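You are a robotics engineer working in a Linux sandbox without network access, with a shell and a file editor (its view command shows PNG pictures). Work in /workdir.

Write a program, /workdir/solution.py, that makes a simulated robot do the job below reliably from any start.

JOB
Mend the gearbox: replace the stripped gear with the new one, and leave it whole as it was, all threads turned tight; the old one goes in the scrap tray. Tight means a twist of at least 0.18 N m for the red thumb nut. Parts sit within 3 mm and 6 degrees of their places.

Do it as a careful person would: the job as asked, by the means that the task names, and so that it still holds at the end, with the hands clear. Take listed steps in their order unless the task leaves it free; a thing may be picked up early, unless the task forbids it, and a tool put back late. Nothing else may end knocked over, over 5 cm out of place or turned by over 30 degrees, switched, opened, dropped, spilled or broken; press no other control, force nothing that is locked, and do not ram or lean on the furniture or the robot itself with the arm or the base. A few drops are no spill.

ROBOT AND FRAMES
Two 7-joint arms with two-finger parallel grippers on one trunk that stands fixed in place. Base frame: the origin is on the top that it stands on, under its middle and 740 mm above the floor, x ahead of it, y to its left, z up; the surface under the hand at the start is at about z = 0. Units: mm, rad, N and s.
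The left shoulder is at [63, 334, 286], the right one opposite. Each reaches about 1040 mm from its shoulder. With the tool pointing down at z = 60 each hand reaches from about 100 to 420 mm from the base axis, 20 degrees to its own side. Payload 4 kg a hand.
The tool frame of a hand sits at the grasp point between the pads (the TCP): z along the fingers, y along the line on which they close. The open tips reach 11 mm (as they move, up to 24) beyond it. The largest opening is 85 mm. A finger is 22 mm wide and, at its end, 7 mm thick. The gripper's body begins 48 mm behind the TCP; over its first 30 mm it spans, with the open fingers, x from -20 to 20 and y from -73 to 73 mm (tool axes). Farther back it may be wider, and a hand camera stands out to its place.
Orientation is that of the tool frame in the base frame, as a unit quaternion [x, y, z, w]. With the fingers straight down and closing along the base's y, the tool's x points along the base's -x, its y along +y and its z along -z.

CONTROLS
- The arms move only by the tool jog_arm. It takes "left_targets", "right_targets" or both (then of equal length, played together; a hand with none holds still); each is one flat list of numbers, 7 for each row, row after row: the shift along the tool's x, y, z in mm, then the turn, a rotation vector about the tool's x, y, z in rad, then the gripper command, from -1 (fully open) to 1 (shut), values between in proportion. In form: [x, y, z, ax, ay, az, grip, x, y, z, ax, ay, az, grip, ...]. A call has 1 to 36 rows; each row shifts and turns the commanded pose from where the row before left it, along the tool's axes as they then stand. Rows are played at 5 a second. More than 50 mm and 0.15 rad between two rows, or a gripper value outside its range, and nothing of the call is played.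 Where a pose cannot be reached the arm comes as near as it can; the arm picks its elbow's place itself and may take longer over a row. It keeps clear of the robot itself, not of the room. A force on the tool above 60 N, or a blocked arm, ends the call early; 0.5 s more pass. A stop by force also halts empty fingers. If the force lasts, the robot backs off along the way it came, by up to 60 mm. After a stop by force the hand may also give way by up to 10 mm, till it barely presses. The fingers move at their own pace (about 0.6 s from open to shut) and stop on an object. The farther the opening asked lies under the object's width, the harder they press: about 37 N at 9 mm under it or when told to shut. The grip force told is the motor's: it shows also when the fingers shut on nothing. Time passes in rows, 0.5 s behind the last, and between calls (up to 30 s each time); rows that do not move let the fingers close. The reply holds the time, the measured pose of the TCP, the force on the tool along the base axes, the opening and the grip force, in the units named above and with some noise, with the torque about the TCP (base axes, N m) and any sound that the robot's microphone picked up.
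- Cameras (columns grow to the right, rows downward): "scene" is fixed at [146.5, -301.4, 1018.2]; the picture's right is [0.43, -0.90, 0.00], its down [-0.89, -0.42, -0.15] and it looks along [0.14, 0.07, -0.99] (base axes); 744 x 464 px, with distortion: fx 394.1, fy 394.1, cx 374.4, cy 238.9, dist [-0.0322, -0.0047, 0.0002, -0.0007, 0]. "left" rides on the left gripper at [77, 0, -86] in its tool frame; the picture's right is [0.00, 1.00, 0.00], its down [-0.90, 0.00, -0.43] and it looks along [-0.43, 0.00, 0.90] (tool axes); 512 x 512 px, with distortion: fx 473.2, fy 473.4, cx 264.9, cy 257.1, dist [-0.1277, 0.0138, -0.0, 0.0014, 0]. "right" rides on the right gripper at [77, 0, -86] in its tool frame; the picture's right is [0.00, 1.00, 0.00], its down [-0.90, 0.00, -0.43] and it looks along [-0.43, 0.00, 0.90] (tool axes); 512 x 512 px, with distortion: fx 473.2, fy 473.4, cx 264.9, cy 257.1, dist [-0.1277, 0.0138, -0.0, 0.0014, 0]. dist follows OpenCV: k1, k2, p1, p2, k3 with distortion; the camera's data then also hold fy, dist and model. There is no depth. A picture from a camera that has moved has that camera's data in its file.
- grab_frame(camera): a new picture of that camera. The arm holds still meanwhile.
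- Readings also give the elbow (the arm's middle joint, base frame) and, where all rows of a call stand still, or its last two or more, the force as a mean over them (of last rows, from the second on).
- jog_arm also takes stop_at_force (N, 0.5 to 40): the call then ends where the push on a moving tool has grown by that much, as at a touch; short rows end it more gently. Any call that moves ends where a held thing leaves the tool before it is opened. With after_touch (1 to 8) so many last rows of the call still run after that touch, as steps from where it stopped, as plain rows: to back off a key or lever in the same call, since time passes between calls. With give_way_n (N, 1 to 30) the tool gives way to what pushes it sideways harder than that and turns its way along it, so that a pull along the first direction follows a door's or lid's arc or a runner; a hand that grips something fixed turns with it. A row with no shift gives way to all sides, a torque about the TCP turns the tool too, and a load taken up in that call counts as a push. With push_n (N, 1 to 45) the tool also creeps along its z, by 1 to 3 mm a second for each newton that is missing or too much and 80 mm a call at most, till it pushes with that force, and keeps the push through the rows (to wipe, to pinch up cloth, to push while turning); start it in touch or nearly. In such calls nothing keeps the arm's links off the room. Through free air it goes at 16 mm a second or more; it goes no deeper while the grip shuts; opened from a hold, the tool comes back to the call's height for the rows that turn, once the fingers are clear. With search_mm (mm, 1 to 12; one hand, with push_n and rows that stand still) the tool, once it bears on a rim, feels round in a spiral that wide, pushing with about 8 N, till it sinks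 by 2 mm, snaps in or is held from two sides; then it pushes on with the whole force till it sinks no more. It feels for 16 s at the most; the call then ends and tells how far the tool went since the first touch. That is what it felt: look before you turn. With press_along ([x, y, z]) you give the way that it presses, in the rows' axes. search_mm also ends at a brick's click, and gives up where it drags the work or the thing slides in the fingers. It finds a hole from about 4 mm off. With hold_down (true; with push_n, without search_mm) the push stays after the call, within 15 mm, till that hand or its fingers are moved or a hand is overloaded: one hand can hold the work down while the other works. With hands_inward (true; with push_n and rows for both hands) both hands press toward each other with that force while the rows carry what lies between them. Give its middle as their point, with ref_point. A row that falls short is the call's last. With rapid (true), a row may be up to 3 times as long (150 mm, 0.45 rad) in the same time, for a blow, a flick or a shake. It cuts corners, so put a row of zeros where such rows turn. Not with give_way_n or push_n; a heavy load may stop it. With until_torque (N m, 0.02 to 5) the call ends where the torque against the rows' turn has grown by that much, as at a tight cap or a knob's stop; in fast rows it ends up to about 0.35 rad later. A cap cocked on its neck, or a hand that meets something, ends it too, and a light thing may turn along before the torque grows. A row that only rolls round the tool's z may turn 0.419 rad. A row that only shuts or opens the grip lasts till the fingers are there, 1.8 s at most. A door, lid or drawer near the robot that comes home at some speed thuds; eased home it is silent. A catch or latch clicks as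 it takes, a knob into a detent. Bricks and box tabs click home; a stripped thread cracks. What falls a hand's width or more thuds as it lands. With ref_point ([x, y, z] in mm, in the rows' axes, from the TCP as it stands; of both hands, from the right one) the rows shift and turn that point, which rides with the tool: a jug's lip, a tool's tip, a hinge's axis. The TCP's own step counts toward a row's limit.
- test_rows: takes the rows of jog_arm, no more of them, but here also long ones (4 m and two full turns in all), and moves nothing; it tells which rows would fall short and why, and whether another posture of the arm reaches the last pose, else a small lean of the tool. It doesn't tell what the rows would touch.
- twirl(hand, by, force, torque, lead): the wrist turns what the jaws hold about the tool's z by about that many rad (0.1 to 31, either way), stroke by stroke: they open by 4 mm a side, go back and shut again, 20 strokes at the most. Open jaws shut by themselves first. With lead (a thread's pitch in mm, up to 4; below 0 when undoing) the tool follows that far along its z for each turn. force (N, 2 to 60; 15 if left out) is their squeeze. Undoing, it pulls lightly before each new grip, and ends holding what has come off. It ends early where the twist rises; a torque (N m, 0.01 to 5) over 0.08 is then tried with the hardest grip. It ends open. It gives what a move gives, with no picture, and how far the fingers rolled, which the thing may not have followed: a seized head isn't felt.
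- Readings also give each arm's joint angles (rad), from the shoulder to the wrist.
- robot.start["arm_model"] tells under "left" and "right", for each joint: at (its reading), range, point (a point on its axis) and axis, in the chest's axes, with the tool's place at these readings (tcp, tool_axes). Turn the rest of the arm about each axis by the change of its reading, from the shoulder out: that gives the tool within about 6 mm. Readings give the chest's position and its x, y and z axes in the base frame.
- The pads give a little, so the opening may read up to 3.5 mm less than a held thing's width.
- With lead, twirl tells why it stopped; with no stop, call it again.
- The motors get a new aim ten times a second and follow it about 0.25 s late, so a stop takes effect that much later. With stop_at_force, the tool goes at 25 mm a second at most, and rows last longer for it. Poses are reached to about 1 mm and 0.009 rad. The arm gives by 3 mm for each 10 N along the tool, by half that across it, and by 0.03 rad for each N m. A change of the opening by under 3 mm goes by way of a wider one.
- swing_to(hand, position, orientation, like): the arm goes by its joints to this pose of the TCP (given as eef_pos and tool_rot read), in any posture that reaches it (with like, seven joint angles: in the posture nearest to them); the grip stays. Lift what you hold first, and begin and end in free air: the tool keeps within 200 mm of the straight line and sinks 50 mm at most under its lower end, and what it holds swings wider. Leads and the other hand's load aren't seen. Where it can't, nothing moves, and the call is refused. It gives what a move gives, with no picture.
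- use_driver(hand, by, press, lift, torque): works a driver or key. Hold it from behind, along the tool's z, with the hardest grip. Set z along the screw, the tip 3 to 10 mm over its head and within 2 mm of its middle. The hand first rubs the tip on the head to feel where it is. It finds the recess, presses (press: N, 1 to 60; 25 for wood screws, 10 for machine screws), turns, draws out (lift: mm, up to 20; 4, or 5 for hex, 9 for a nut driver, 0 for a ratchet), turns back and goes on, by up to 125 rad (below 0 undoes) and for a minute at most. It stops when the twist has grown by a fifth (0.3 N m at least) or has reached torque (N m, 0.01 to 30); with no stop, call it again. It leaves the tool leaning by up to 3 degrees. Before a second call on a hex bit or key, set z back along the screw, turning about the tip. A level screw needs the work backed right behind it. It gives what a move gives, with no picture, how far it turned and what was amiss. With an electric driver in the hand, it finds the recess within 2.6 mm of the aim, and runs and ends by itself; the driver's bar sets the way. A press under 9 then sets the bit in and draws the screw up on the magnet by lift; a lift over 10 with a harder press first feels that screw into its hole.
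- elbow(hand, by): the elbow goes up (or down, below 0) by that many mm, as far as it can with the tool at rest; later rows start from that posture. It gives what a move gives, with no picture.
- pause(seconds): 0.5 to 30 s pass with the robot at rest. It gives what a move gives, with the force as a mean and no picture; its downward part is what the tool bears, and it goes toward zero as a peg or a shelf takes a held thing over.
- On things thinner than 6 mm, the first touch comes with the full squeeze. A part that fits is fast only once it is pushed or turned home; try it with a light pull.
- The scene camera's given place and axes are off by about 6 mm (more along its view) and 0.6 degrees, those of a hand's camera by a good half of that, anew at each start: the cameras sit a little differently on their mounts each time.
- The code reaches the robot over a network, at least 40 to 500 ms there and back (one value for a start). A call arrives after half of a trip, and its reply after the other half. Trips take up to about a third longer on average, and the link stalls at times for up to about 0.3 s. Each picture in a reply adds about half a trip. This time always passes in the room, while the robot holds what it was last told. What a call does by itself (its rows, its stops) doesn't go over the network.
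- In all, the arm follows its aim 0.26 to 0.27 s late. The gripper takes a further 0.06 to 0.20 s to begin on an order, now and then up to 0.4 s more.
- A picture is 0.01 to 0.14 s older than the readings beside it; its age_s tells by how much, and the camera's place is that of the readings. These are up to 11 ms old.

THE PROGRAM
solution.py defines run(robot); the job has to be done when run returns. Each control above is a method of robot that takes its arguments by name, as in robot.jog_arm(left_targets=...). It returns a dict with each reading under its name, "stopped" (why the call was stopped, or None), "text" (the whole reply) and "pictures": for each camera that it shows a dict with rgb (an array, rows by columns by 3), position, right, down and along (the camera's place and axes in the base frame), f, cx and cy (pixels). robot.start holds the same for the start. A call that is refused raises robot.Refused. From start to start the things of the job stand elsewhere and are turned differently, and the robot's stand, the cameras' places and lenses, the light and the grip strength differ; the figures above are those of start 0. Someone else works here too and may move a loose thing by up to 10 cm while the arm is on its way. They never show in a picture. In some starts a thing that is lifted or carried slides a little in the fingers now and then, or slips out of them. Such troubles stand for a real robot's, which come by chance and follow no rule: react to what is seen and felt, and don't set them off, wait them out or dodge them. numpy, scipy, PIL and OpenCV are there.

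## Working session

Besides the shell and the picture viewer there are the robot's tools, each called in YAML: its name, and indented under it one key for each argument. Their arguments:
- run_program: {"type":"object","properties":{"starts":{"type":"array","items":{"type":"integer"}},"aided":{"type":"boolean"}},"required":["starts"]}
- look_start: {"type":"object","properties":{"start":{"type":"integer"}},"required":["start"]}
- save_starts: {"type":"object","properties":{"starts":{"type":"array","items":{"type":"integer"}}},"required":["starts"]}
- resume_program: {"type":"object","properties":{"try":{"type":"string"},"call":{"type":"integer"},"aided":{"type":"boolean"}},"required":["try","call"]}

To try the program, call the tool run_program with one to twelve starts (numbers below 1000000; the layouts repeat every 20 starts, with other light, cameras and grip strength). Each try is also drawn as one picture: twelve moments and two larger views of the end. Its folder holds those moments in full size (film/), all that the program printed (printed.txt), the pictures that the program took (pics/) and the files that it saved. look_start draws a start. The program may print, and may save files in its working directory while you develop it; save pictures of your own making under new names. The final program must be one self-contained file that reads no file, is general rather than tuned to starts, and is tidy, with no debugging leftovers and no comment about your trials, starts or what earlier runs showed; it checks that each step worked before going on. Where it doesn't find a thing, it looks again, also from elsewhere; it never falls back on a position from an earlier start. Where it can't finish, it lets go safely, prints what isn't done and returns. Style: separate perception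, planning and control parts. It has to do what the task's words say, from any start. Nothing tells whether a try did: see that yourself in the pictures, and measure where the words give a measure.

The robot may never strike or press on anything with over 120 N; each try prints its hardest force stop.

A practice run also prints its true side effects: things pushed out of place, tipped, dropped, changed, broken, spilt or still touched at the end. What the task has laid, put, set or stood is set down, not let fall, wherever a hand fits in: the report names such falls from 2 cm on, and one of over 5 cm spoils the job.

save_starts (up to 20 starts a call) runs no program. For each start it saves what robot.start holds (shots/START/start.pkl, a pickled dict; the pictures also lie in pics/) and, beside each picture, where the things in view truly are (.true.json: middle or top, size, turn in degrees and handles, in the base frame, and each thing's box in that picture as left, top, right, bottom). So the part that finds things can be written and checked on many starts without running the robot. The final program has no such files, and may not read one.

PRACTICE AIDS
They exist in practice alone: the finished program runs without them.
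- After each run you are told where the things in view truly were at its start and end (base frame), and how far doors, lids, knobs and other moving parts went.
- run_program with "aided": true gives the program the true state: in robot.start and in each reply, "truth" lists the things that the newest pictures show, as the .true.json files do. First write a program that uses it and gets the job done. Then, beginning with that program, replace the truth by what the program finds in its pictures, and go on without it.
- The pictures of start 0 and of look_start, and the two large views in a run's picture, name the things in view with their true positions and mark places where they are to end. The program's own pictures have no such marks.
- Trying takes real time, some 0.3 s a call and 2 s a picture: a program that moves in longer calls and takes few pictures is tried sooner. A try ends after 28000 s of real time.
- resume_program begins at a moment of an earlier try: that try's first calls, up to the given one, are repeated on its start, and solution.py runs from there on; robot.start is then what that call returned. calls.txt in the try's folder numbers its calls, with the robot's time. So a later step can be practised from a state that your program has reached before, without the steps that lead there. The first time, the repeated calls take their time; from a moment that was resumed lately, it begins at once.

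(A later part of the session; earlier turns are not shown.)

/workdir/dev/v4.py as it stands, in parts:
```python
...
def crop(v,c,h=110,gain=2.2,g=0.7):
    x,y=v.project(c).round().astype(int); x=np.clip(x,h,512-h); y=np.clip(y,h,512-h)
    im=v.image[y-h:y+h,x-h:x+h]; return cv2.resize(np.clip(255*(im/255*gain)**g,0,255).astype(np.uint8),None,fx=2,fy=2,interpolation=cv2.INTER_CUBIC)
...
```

View /workdir/runs/036_start124/film.png

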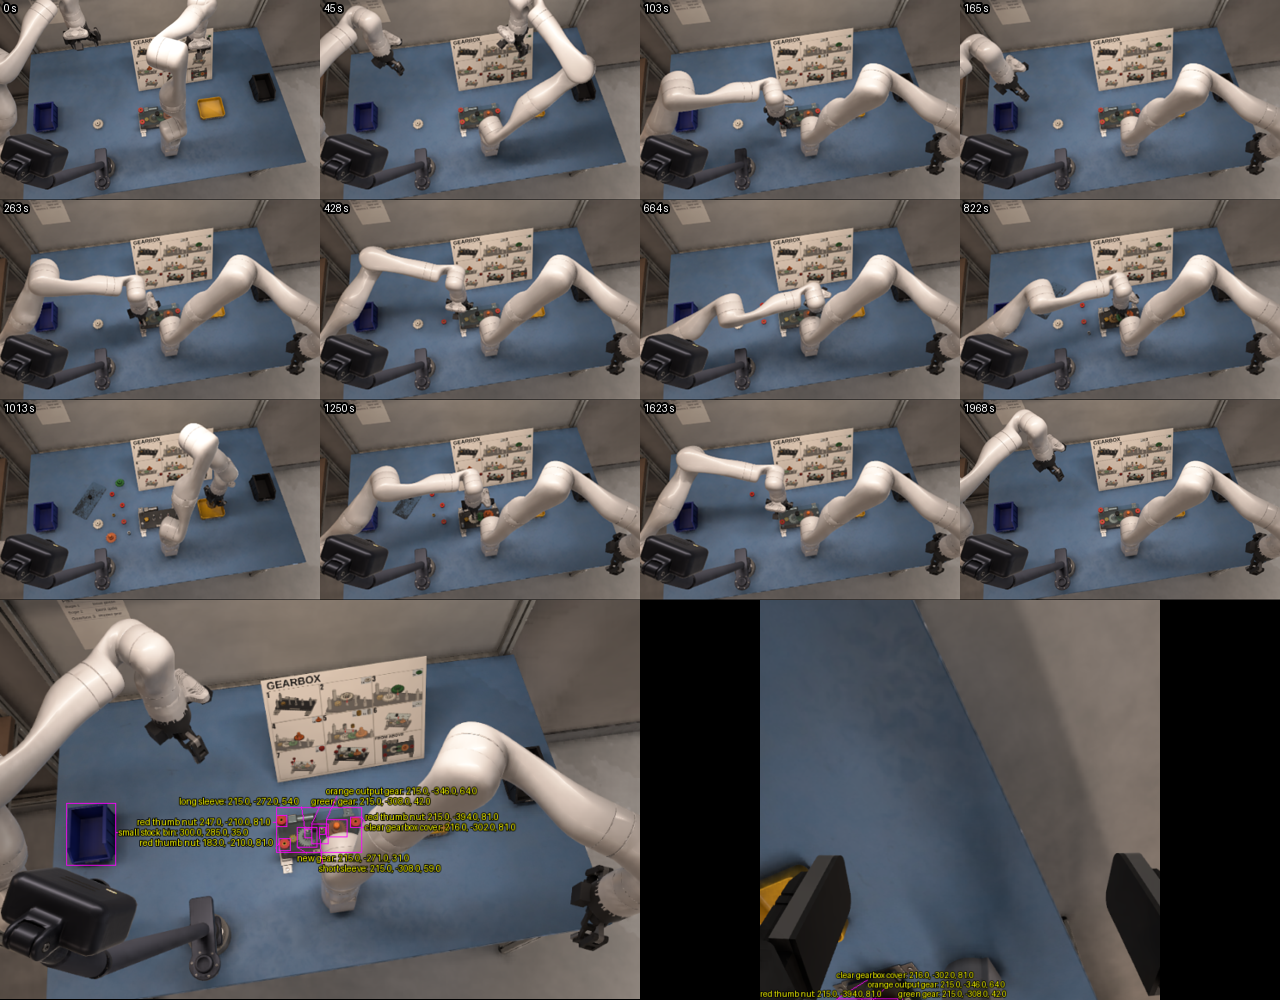

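run_program:
  starts: [136,137,138,139,140,141,142,143,145,154]

```text
start 136: the program ran to its end; ended at 1802 s after 1171 calls; force stops 0; side effects: none; picture: runs/041_start136/film.png
truly, at the start (base frame, mm): new gear middle [418.0, 166.0, 10.0], turned 135.0 degrees; green gear middle [253.0, 161.0, 42.0], turned -135.0 degrees; orange output gear middle [225.0, 133.0, 64.0], turned -135.0 degrees; long sleeve middle [278.0, 186.0, 54.0], turned -135.0 degrees; short sleeve middle [253.0, 161.0, 59.0], turned -135.0 degrees; clear gearbox cover middle [257.0, 165.0, 82.0], turned -135.0 degrees; red thumb nut middle [299.0, 252.0, 81.0], turned -135.0 degrees; red thumb nut middle [344.0, 207.0, 81.0], turned -135.0 degrees; red thumb nut middle [192.0, 100.0, 81.0], turned -135.0 degrees; stripped gear middle [280.0, 185.0, 31.0], turned -135.0 degrees; scrap tray top [161.0, 4.0, 4.0], turned 35.0 degrees; leaflet middle [488.0, -18.0, 133.0], turned -125.0 degrees; scrap tray middle [161.0, 4.0, 18.0], turned 35.0 degrees; small stock bin middle [732.0, 520.0, 35.0], turned -135.0 degrees
truly, at the end (base frame, mm): new gear middle [278.0, 186.0, 31.0], turned 73.0 degrees; green gear middle [252.0, 161.0, 42.0], turned -149.0 degrees; orange output gear middle [226.0, 134.0, 64.0], turned -128.0 degrees; long sleeve middle [278.0, 186.0, 54.0], turned -113.0 degrees; short sleeve middle [253.0, 160.0, 59.0], turned -68.0 degrees; clear gearbox cover middle [257.0, 165.0, 81.0], turned -135.0 degrees; red thumb nut middle [299.0, 252.0, 81.0], turned -118.0 degrees; red thumb nut middle [344.0, 207.0, 81.0], turned -145.0 degrees; red thumb nut middle [192.0, 100.0, 81.0], turned 132.0 degrees; stripped gear middle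 [162.0, 7.0, 14.0], turned -122.0 degrees; scrap tray top [161.0, 4.0, 4.0], turned 35.0 degrees; leaflet middle [488.0, -18.0, 133.0], turned -125.0 degrees; scrap tray middle [161.0, 4.0, 18.0], turned 35.0 degrees
Trying again: the short sleeve is not in the fingers.
Trying again: the thumb nut slid in the fingers.
Done: the new gear is in, the nuts are tight, and the stripped gear is in the scrap tray.

start 137: the program ran to its end; ended at 1634 s after 992 calls; force stops 0; side effects: none; picture: runs/041_start137/film.png
truly, at the start (base frame, mm): new gear middle [176.0, 239.0, 10.0], turned -150.0 degrees; green gear middle [215.0, 42.0, 42.0], turned -90.0 degrees; orange output gear middle [215.0, 4.0, 64.0], turned -90.0 degrees; long sleeve middle [215.0, 79.0, 54.0], turned -90.0 degrees; short sleeve middle [215.0, 42.0, 59.0], turned -90.0 degrees; clear gearbox cover middle [215.0, 48.0, 82.0], turned -90.0 degrees; red thumb nut middle [183.0, 140.0, 81.0], turned -90.0 degrees; red thumb nut middle [247.0, 140.0, 81.0], turned -90.0 degrees; red thumb nut middle [215.0, -44.0, 81.0], turned -90.0 degrees; stripped gear middle [217.0, 79.0, 31.0], turned -90.0 degrees; scrap tray top [230.0, -230.0, 4.0], turned -90.0 degrees; leaflet middle [533.0, 70.0, 133.0], turned -71.0 degrees; scrap tray middle [230.0, -230.0, 18.0], turned -90.0 degrees
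truly, at the end (base frame, mm): new gear middle [215.0, 79.0, 31.0], turned -146.0 degrees; green gear middle [215.0, 42.0, 42.0], turned -76.0 degrees; orange output gear middle [215.0, 4.0, 64.0], turned -97.0 degrees; long sleeve middle [215.0, 79.0, 54.0], turned -90.0 degrees; short sleeve middle [215.0, 42.0, 59.0], turned -90.0 degrees; clear gearbox cover middle [216.0, 47.0, 81.0], turned -90.0 degrees; red thumb nut middle [183.0, 140.0, 81.0], turned -85.0 degrees; red thumb nut middle [247.0, 140.0, 81.0], turned -58.0 degrees; red thumb nut middle [215.0, -44.0, 81.0], turned -68.0 degrees; stripped gear middle [239.0, -229.0, 14.0], turned -134.0 degrees; scrap tray top [230.0, -230.0, 4.0], turned -90.0 degrees; scrap tray middle [230.0, -230.0, 18.0], turned -90.0 degrees; leaflet middle [533.0, 70.0, 133.0], turned -71.0 degrees
Trying again: the green gear is not where it was.
Done: the new gear is in, the nuts are tight, and the stripped gear is in the scrap tray.

start 138: the program ran to its end; ended at 1413 s after 910 calls; force stops 0; side effects: none; picture: runs/041_start138/film.png
truly, at the start (base frame, mm): new gear middle [257.0, 279.0, 10.0], turned -176.0 degrees; green gear middle [215.0, 42.0, 42.0], turned -90.0 degrees; orange output gear middle [215.0, 4.0, 64.0], turned -90.0 degrees; long sleeve middle [215.0, 79.0, 54.0], turned -90.0 degrees; short sleeve middle [215.0, 42.0, 59.0], turned -90.0 degrees; clear gearbox cover middle [215.0, 48.0, 82.0], turned -90.0 degrees; red thumb nut middle [183.0, 140.0, 81.0], turned -90.0 degrees; red thumb nut middle [247.0, 140.0, 81.0], turned -90.0 degrees; red thumb nut middle [215.0, -44.0, 81.0], turned -90.0 degrees; stripped gear middle [217.0, 79.0, 31.0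], turned -90.0 degrees; scrap tray top [230.0, -230.0, 4.0], turned -90.0 degrees; leaflet middle [598.0, 60.0, 133.0], turned -84.0 degrees; scrap tray middle [230.0, -230.0, 18.0], turned -90.0 degrees; small stock bin middle [300.0, 635.0, 35.0], turned -90.0 degrees
truly, at the end (base frame, mm): new gear middle [215.0, 78.0, 31.0], turned -173.0 degrees; green gear middle [215.0, 42.0, 42.0], turned -79.0 degrees; orange output gear middle [215.0, 4.0, 64.0], turned -95.0 degrees; long sleeve middle [215.0, 79.0, 54.0], turned -113.0 degrees; short sleeve middle [215.0, 42.0, 59.0], turned -90.0 degrees; clear gearbox cover middle [215.0, 49.0, 81.0], turned -90.0 degrees; red thumb nut middle [183.0, 140.0, 81.0], turned -78.0 degrees; red thumb nut middle [247.0, 140.0, 81.0], turned -83.0 degrees; red thumb nut middle [215.0, -44.0, 81.0], turned -83.0 degrees; stripped gear middle [240.0, -229.0, 14.0], turned -135.0 degrees; scrap tray top [230.0, -230.0, 4.0], turned -90.0 degrees; scrap tray middle [230.0, -230.0, 18.0], turned -90.0 degrees
Done: the new gear is in, the nuts are tight, and the stripped gear is in the scrap tray.

start 139: the program ran to its end; ended at 1987 s after 1253 calls; force stops 0; side effects: none; picture: runs/041_start139/film.png
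truly, at the start (base frame, mm): new gear middle [251.0, 313.0, 10.0], turned -177.0 degrees; green gear middle [215.0, 42.0, 42.0], turned -90.0 degrees; orange output gear middle [215.0, 4.0, 64.0], turned -90.0 degrees; long sleeve middle [215.0, 79.0, 54.0], turned -90.0 degrees; short sleeve middle [215.0, 42.0, 59.0], turned -90.0 degrees; clear gearbox cover middle [215.0, 48.0, 82.0], turned -90.0 degrees; red thumb nut middle [183.0, 140.0, 81.0], turned -90.0 degrees; red thumb nut middle [247.0, 140.0, 81.0], turned -90.0 degrees; red thumb nut middle [215.0, -44.0, 81.0], turned -90.0 degrees; stripped gear middle [217.0, 79.0, 31.0], turned -90.0 degrees; scrap tray top [230.0, -230.0, 4.0], turned -90.0 degrees; leaflet middle [555.0, 8.0, 133.0], turned -110.0 degrees; scrap tray middle [230.0, -230.0, 18.0], turned -90.0 degrees
truly, at the end (base frame, mm): new gear middle [215.0, 79.0, 31.0], turned -118.0 degrees; green gear middle [215.0, 42.0, 42.0], turned -76.0 degrees; orange output gear middle [215.0, 4.0, 64.0], turned -97.0 degrees; long sleeve middle [215.0, 79.0, 54.0], turned -90.0 degrees; short sleeve middle [215.0, 42.0, 59.0], turned -90.0 degrees; clear gearbox cover middle [216.0, 48.0, 81.0], turned -90.0 degrees; red thumb nut middle [183.0, 140.0, 81.0], turned -54.0 degrees; red thumb nut middle [247.0, 140.0, 81.0], turned 55.0 degrees; red thumb nut middle [215.0, -44.0, 81.0], turned 167.0 degrees; stripped gear middle [238.0, -227.0, 14.0], turned -134.0 degrees; scrap tray top [230.0, -230.0, 4.0], turned -90.0 degrees; scrap tray middle [230.0, -230.0, 18.0], turned -90.0 degrees; leaflet middle [555.0, 8.0, 133.0], turned -110.0 degrees
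Trying again: the new gear is not in the fingers.
Trying again: the thumb nut is not in the fingers.
Done: the new gear is in, the nuts are tight, and the stripped gear is in the scrap tray.

start 140: the program ran to its end; ended at 1635 s after 927 calls; force stops 0; side effects: none; picture: runs/041_start140/film.png
truly, at the start (base frame, mm): new gear middle [122.0, -245.0, 10.0], turned -51.0 degrees; green gear middle [264.0, -172.0, 42.0], turned -45.0 degrees; orange output gear middle [291.0, -199.0, 64.0], turned -45.0 degrees; long sleeve middle [238.0, -146.0, 54.0], turned -45.0 degrees; short sleeve middle [264.0, -172.0, 59.0], turned -45.0 degrees; clear gearbox cover middle [260.0, -168.0, 82.0], turned -45.0 degrees; red thumb nut middle [172.0, -125.0, 81.0], turned -45.0 degrees; red thumb nut middle [217.0, -80.0, 81.0], turned -45.0 degrees; red thumb nut middle [325.0, -233.0, 81.0], turned -45.0 degrees; stripped gear middle [239.0, -144.0, 31.0], turned -45.0 degrees; scrap tray top [467.0, -354.0, 4.0], turned -45.0 degrees; leaflet middle [603.0, 1.0, 133.0], turned -40.0 degrees; scrap tray middle [467.0, -354.0, 18.0], turned -45.0 degrees
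truly, at the end (base frame, mm): new gear middle [238.0, -146.0, 31.0], turned -128.0 degrees; green gear middle [264.0, -172.0, 42.0], turned -33.0 degrees; orange output gear middle [291.0, -199.0, 64.0], turned -50.0 degrees; long sleeve middle [238.0, -146.0, 54.0], turned -67.0 degrees; short sleeve middle [263.0, -172.0, 59.0], turned 0.0 degrees; clear gearbox cover middle [260.0, -168.0, 81.0], turned -45.0 degrees; red thumb nut middle [172.0, -125.0, 81.0], turned -17.0 degrees; red thumb nut middle [217.0, -80.0, 81.0], turned -43.0 degrees; red thumb nut middle [325.0, -233.0, 81.0], turned -14.0 degrees; stripped gear middle [454.0, -342.0, 14.0], turned -45.0 degrees; scrap tray top [467.0, -354.0, 4.0], turned -45.0 degrees; leaflet middle [603.0, 1.0, 133.0], turned -40.0 degrees
Done: the new gear is in, the nuts are tight, and the stripped gear is in the scrap tray.

start 141: the program ran to its end; ended at 1849 s after 1024 calls; force stops 0; side effects: none; picture: runs/041_start141/film.png
truly, at the start (base frame, mm): new gear middle [233.0, 85.0, 10.0], turned -177.0 degrees; green gear middle [215.0, -258.0, 42.0], turned -90.0 degrees; orange output gear middle [215.0, -296.0, 64.0], turned -90.0 degrees; long sleeve middle [215.0, -221.0, 54.0], turned -90.0 degrees; short sleeve middle [215.0, -258.0, 59.0], turned -90.0 degrees; clear gearbox cover middle [215.0, -252.0, 82.0], turned -90.0 degrees; red thumb nut middle [183.0, -160.0, 81.0], turned -90.0 degrees; red thumb nut middle [247.0, -160.0, 81.0], turned -90.0 degrees; red thumb nut middle [215.0, -344.0, 81.0], turned -90.0 degrees; stripped gear middle [217.0, -221.0, 31.0], turned -90.0 degrees; scrap tray top [230.0, -530.0, 4.0], turned -90.0 degrees;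 leaflet middle [584.0, -142.0, 133.0], turned -71.0 degrees; scrap tray middle [230.0, -530.0, 18.0], turned -90.0 degrees
truly, at the end (base frame, mm): new gear middle [215.0, -222.0, 31.0], turned 173.0 degrees; green gear middle [215.0, -258.0, 42.0], turned -102.0 degrees; orange output gear middle [215.0, -296.0, 64.0], turned -99.0 degrees; long sleeve middle [215.0, -222.0, 54.0], turned -88.0 degrees; short sleeve middle [215.0, -258.0, 59.0], turned -68.0 degrees; clear gearbox cover middle [216.0, -251.0, 81.0], turned -90.0 degrees; red thumb nut middle [183.0, -160.0, 81.0], turned -178.0 degrees; red thumb nut middle [247.0, -160.0, 81.0], turned -112.0 degrees; red thumb nut middle [215.0, -344.0, 81.0], turned 66.0 degrees; stripped gear middle [236.0, -531.0, 14.0], turned -153.0 degrees; scrap tray top [230.0, -530.0, 4.0], turned -90.0 degrees; leaflet middle [584.0, -142.0, 133.0], turned -71.0 degrees
Done: the new gear is in, the nuts are tight, and the stripped gear is in the scrap tray.

start 142: the program ran to its end; ended at 1896 s after 976 calls; force stops 0; side effects: none; picture: runs/041_start142/film.png
truly, at the start (base frame, mm): new gear middle [279.0, 277.0, 10.0], turned -8.0 degrees; green gear middle [215.0, 42.0, 42.0], turned -90.0 degrees; orange output gear middle [215.0, 4.0, 64.0], turned -90.0 degrees; long sleeve middle [215.0, 79.0, 54.0], turned -90.0 degrees; short sleeve middle [215.0, 42.0, 59.0], turned -90.0 degrees; clear gearbox cover middle [215.0, 48.0, 82.0], turned -90.0 degrees; red thumb nut middle [183.0, 140.0, 81.0], turned -90.0 degrees; red thumb nut middle [247.0, 140.0, 81.0], turned -90.0 degrees; red thumb nut middle [215.0, -44.0, 81.0], turned -90.0 degrees; stripped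 gear middle [217.0, 79.0, 31.0], turned -90.0 degrees; scrap tray top [230.0, -230.0, 4.0], turned -90.0 degrees; leaflet middle [531.0, 77.0, 133.0], turned -99.0 degrees; scrap tray middle [230.0, -230.0, 18.0], turned -90.0 degrees
truly, at the end (base frame, mm): new gear middle [215.0, 79.0, 31.0], turned 7.0 degrees; green gear middle [215.0, 42.0, 42.0], turned -77.0 degrees; orange output gear middle [215.0, 4.0, 64.0], turned -97.0 degrees; long sleeve middle [215.0, 78.0, 54.0], turned -89.0 degrees; short sleeve middle [215.0, 42.0, 59.0], turned -90.0 degrees; clear gearbox cover middle [216.0, 49.0, 81.0], turned -90.0 degrees; red thumb nut middle [183.0, 140.0, 81.0], turned -102.0 degrees; red thumb nut middle [247.0, 140.0, 81.0], turned -79.0 degrees; red thumb nut middle [215.0, -44.0, 81.0], turned -72.0 degrees; stripped gear middle [236.0, -229.0, 14.0], turned -135.0 degrees; scrap tray top [230.0, -230.0, 4.0], turned -90.0 degrees; scrap tray middle [230.0, -230.0, 18.0], turned -90.0 degrees; leaflet middle [531.0, 77.0, 133.0], turned -99.0 degrees
Done: the new gear is in, the nuts are tight, and the stripped gear is in the scrap tray.

start 143: the program ran to its end; ended at 2162 s after 1119 calls; force stops 0; side effects: none; picture: runs/041_start143/film.png
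truly, at the start (base frame, mm): new gear middle [135.0, 36.0, 10.0], turned 77.0 degrees; green gear middle [215.0, -258.0, 42.0], turned -90.0 degrees; long sleeve middle [215.0, -221.0, 54.0], turned -90.0 degrees; short sleeve middle [215.0, -258.0, 59.0], turned -90.0 degrees; clear gearbox cover middle [215.0, -252.0, 82.0], turned -90.0 degrees; red thumb nut middle [183.0, -160.0, 81.0], turned -90.0 degrees; red thumb nut middle [247.0, -160.0, 81.0], turned -90.0 degrees; stripped gear middle [217.0, -221.0, 31.0], turned -90.0 degrees; scrap tray top [230.0, -530.0, 4.0], turned -90.0 degrees; leaflet middle [565.0, -312.0, 133.0], turned -104.0 degrees; scrap tray middle [230.0, -530.0, 18.0], turned -90.0 degrees
truly, at the end (base frame, mm): new gear middle [215.0, -222.0, 31.0], turned 21.0 degrees; green gear middle [215.0, -258.0, 42.0], turned -100.0 degrees; orange output gear middle [215.0, -296.0, 64.0], turned -100.0 degrees; long sleeve middle [215.0, -222.0, 54.0], turned -90.0 degrees; short sleeve middle [215.0, -258.0, 59.0], turned -90.0 degrees; clear gearbox cover middle [216.0, -253.0, 81.0], turned -90.0 degrees; red thumb nut middle [183.0, -160.0, 81.0], turned -61.0 degrees; red thumb nut middle [247.0, -160.0, 81.0], turned -70.0 degrees; red thumb nut middle [215.0, -344.0, 81.0], turned 61.0 degrees; stripped gear middle [231.0, -529.0, 14.0], turned -154.0 degrees; scrap tray top [230.0, -530.0, 4.0], turned -90.0 degrees; leaflet middle [565.0, -312.0, 133.0], turned -104.0 degrees
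Trying again: the fingers did not get hold of the thumb nut.
Done: the new gear is in, the nuts are tight, and the stripped gear is in the scrap tray.

start 145: the program ran to its end; ended at 1871 s after 992 calls; force stops 0; side effects: none; picture: runs/041_start145/film.png
truly, at the start (base frame, mm): new gear middle [391.0, -249.0, 10.0], turned 150.0 degrees; green gear middle [215.0, -258.0, 42.0], turned -90.0 degrees; orange output gear middle [215.0, -296.0, 64.0], turned -90.0 degrees; long sleeve middle [215.0, -221.0, 54.0], turned -90.0 degrees; short sleeve middle [215.0, -258.0, 59.0], turned -90.0 degrees; clear gearbox cover middle [215.0, -252.0, 82.0], turned -90.0 degrees; red thumb nut middle [183.0, -160.0, 81.0], turned -90.0 degrees; red thumb nut middle [247.0, -160.0, 81.0], turned -90.0 degrees; red thumb nut middle [215.0, -344.0, 81.0], turned -90.0 degrees; stripped gear middle [217.0, -221.0, 31.0], turned -90.0 degrees; leaflet middle [604.0, -253.0, 133.0], turned -76.0 degrees; small stock bin middle [300.0, -835.0, 35.0], turned -90.0 degrees
truly, at the end (base frame, mm): new gear middle [215.0, -222.0, 31.0], turned 145.0 degrees; green gear middle [215.0, -258.0, 42.0], turned -103.0 degrees; orange output gear middle [215.0, -296.0, 64.0], turned -98.0 degrees; long sleeve middle [215.0, -222.0, 54.0], turned -90.0 degrees; short sleeve middle [215.0, -258.0, 59.0], turned -113.0 degrees; clear gearbox cover middle [216.0, -253.0, 81.0], turned -90.0 degrees; red thumb nut middle [183.0, -160.0, 81.0], turned -62.0 degrees; red thumb nut middle [247.0, -160.0, 81.0], turned -81.0 degrees; red thumb nut middle [215.0, -344.0, 81.0], turned 84.0 degrees; stripped gear middle [233.0, -533.0, 14.0], turned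 146.0 degrees; scrap tray top [230.0, -530.0, 4.0], turned -90.0 degrees; leaflet middle [604.0, -253.0, 133.0], turned -76.0 degrees
Done: the new gear is in, the nuts are tight, and the stripped gear is in the scrap tray.

start 154: the program ran to its end; ended at 1945 s after 1156 calls; force stops 0; side effects: none; picture: runs/041_start154/film.png
truly, at the start (base frame, mm): new gear middle [203.0, -101.0, 10.0], turned -35.0 degrees; green gear middle [215.0, -308.0, 42.0], turned -90.0 degrees; orange output gear middle [215.0, -346.0, 64.0], turned -90.0 degrees; long sleeve middle [215.0, -271.0, 54.0], turned -90.0 degrees; clear gearbox cover middle [215.0, -302.0, 82.0], turned -90.0 degrees; red thumb nut middle [183.0, -210.0, 81.0], turned -90.0 degrees; red thumb nut middle [247.0, -210.0, 81.0], turned -90.0 degrees; red thumb nut middle [215.0, -394.0, 81.0], turned -90.0 degrees; stripped gear middle [217.0, -271.0, 31.0], turned -90.0 degrees; scrap tray middle [230.0, -580.0, 18.0], turned -90.0 degrees; leaflet middle [586.0, -336.0, 133.0], turned -93.0 degrees; small stock bin middle [300.0, -885.0, 35.0], turned -90.0 degrees
truly, at the end (base frame, mm): new gear middle [215.0, -271.0, 31.0], turned -61.0 degrees; green gear middle [215.0, -308.0, 42.0], turned -106.0 degrees; orange output gear middle [215.0, -346.0, 64.0], turned -96.0 degrees; long sleeve middle [215.0, -272.0, 54.0], turned -90.0 degrees; short sleeve middle [214.0, -308.0, 59.0], turned -112.0 degrees; clear gearbox cover middle [215.0, -303.0, 81.0], turned -90.0 degrees; red thumb nut middle [183.0, -210.0, 81.0], turned -87.0 degrees; red thumb nut middle [247.0, -210.0, 81.0], turned -56.0 degrees; red thumb nut middle [215.0, -394.0, 81.0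], turned -42.0 degrees; stripped gear middle [234.0, -583.0, 14.0], turned -160.0 degrees; scrap tray top [230.0, -580.0, 4.0], turned -90.0 degrees; small stock bin middle [300.0, 285.0, 35.0], turned -90.0 degrees
Trying again: the left hand found no way.
Trying again: the thumb nut is not where it was.
Done: the new gear is in, the nuts are tight, and the stripped gear is in the scrap tray.
```

```bash
cd /workdir; python3 - <<'E'
from PIL import Image
ns=[136,137,138,139,140,141,142,143,145,154]
ims=[Image.open(f'runs/041_start{n}/film.png').convert('RGB').crop((0,600,640,1000)) for n in ns]
S=Image.new('RGB',(1920,1600))
for i,im in enumerate(ims): S.paste(im,((i%3)*640,(i//3)*400))
S.save('/tmp/ends041.png')
E
cmp solution.py runs/041_start154/solution.py && cmp solution.py data/solution_v8.py && echo "final file = the one tried"; grep -nE "open\(|pickle|np\.load|imread|imwrite|\.save\(|truth|TODO|debug" solution.py; grep -n "print(" solution.py; grep -nE "^(import|from) " solution.py; grep -nE "TIGHT|ENOUGH" solution.py | head -3
```

```text
final file = the one tried
2230:                print(f"Trying again: {trouble}.")
2243:                print(f"Trying again: {trouble}.")
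2272:            print("Not done: the gearbox was left untouched.")
2274:            print("Not done: " + ", ".join(f"{part.name} to the {goal}" for part, goal in self.steps_left) + ".")
2276:            print("Done: the new gear is in, the nuts are tight, and the stripped gear is in the scrap tray.")
2284:        print(f"Giving up: {trouble!r}.")
8:from contextlib import nullcontext, suppress
9:from dataclasses import dataclass, field, replace
10:from functools import lru_cache
11:from itertools import chain, combinations, islice, permutations, product, tee
13:import cv2
14:import numpy as np
15:from scipy.ndimage import distance_transform_edt, map_coordinates
16:from scipy.optimize import least_squares
17:from scipy.spatial.transform import Rotation
2044:    TIGHT, ENOUGH = 0.29, 0.21      # N m: the twist aimed at, and the least that does if the fingers slip
2133:            if most >= self.TIGHT:
2145:        while twists[-1] < self.TIGHT and sum(twist >= self.ENOUGH for twist in twists) < 2:
```

View /tmp/ends041.png

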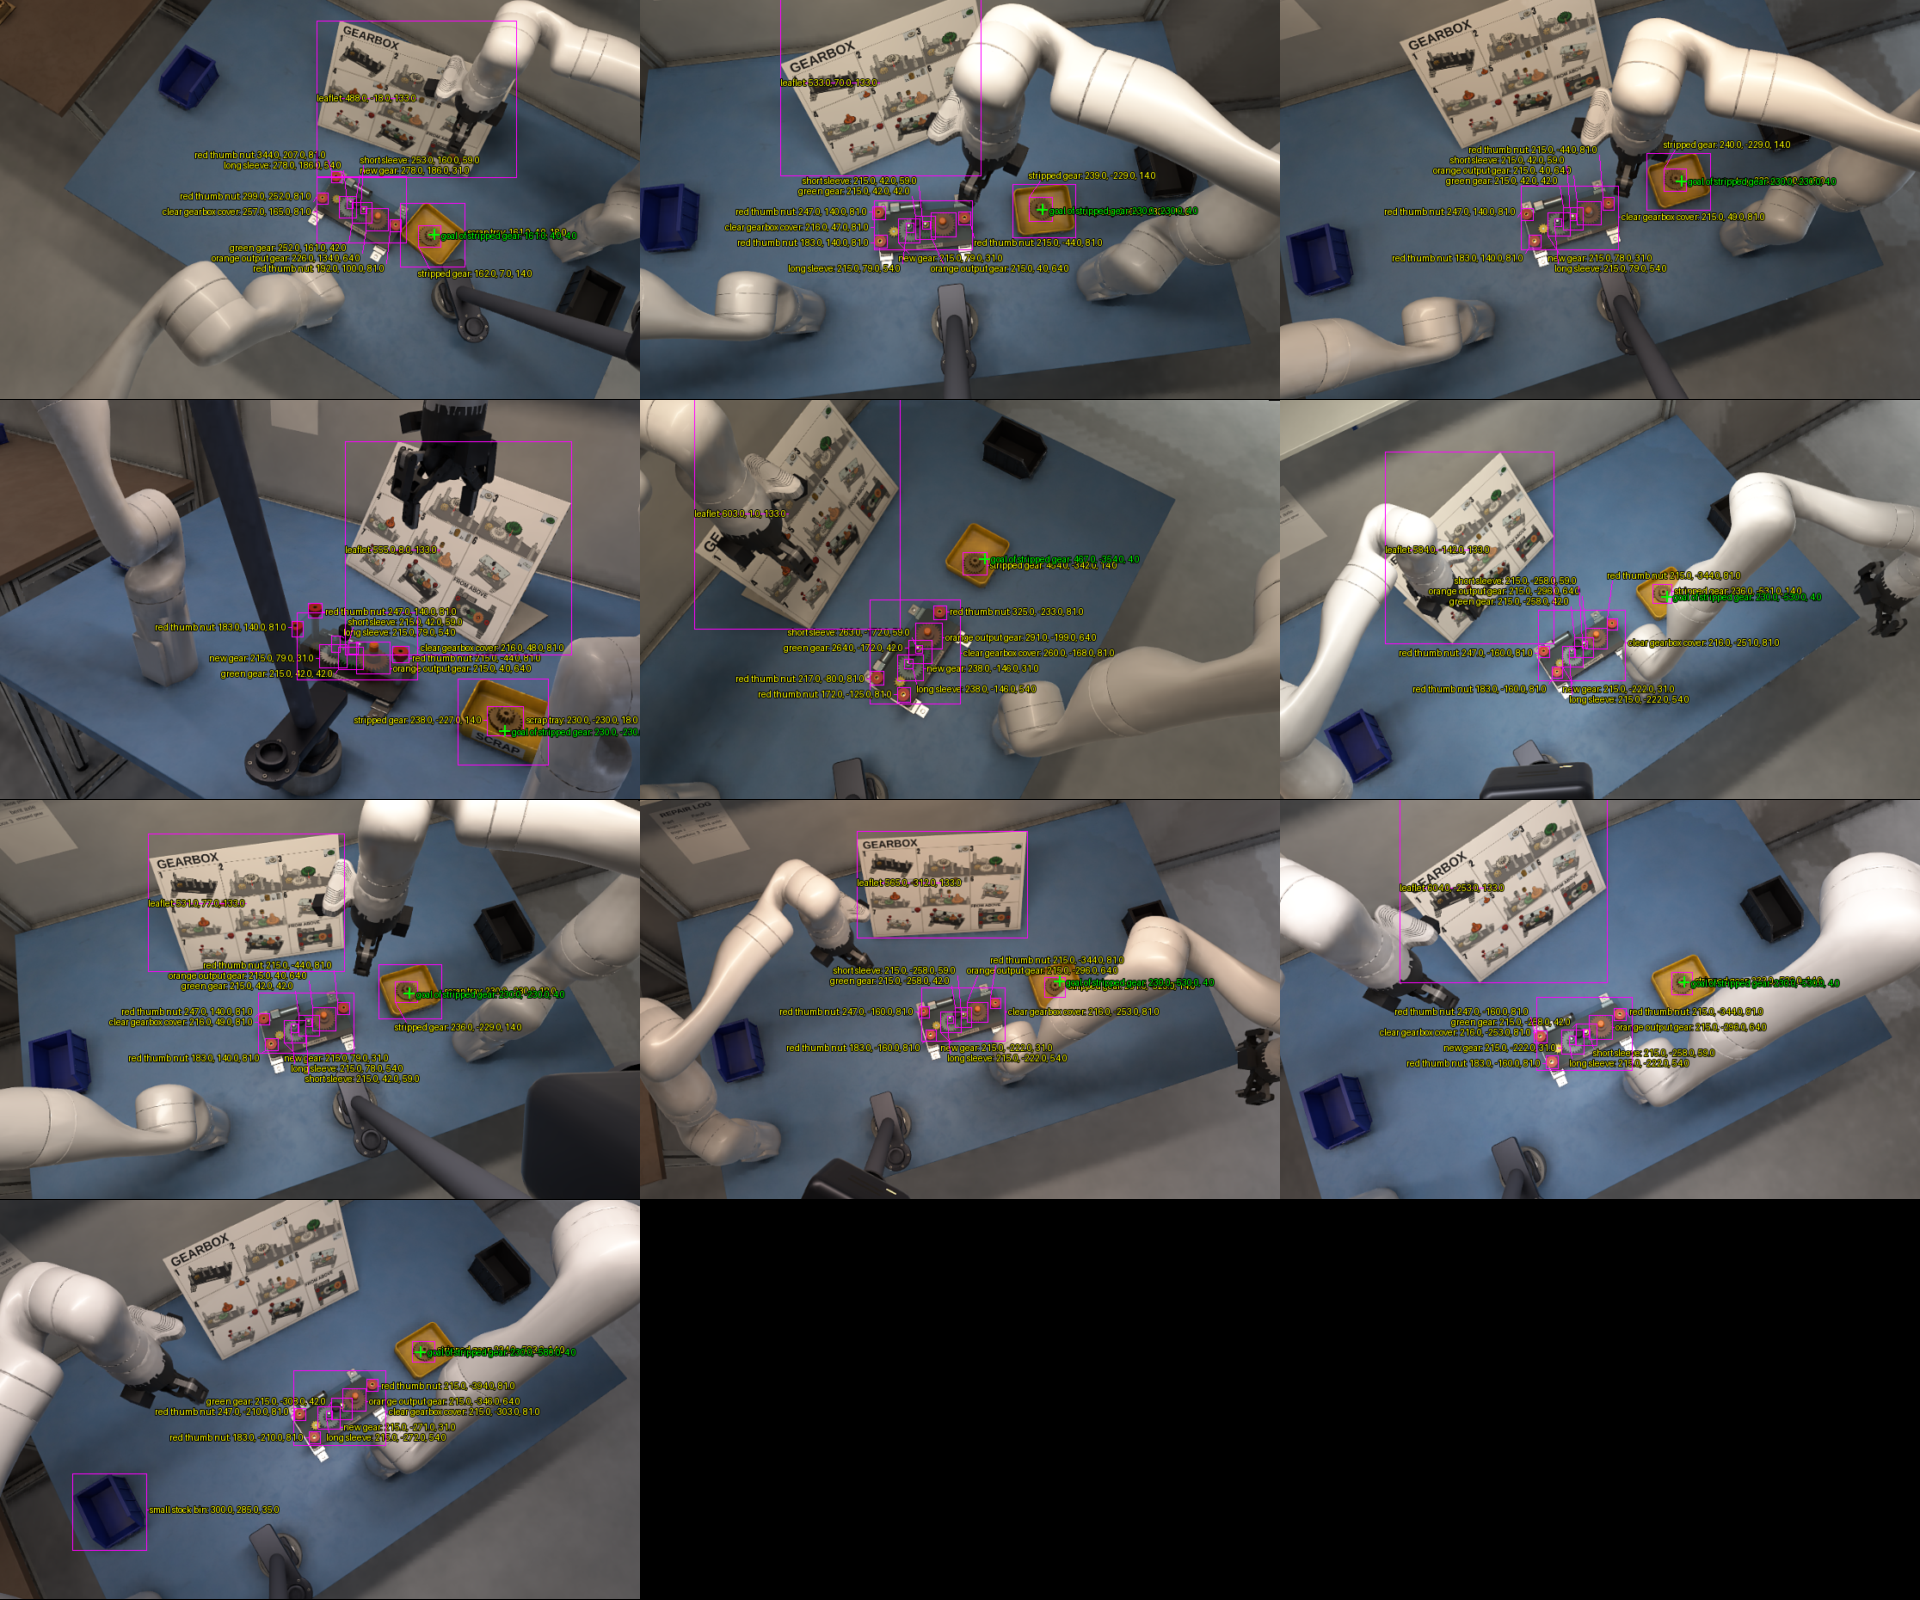

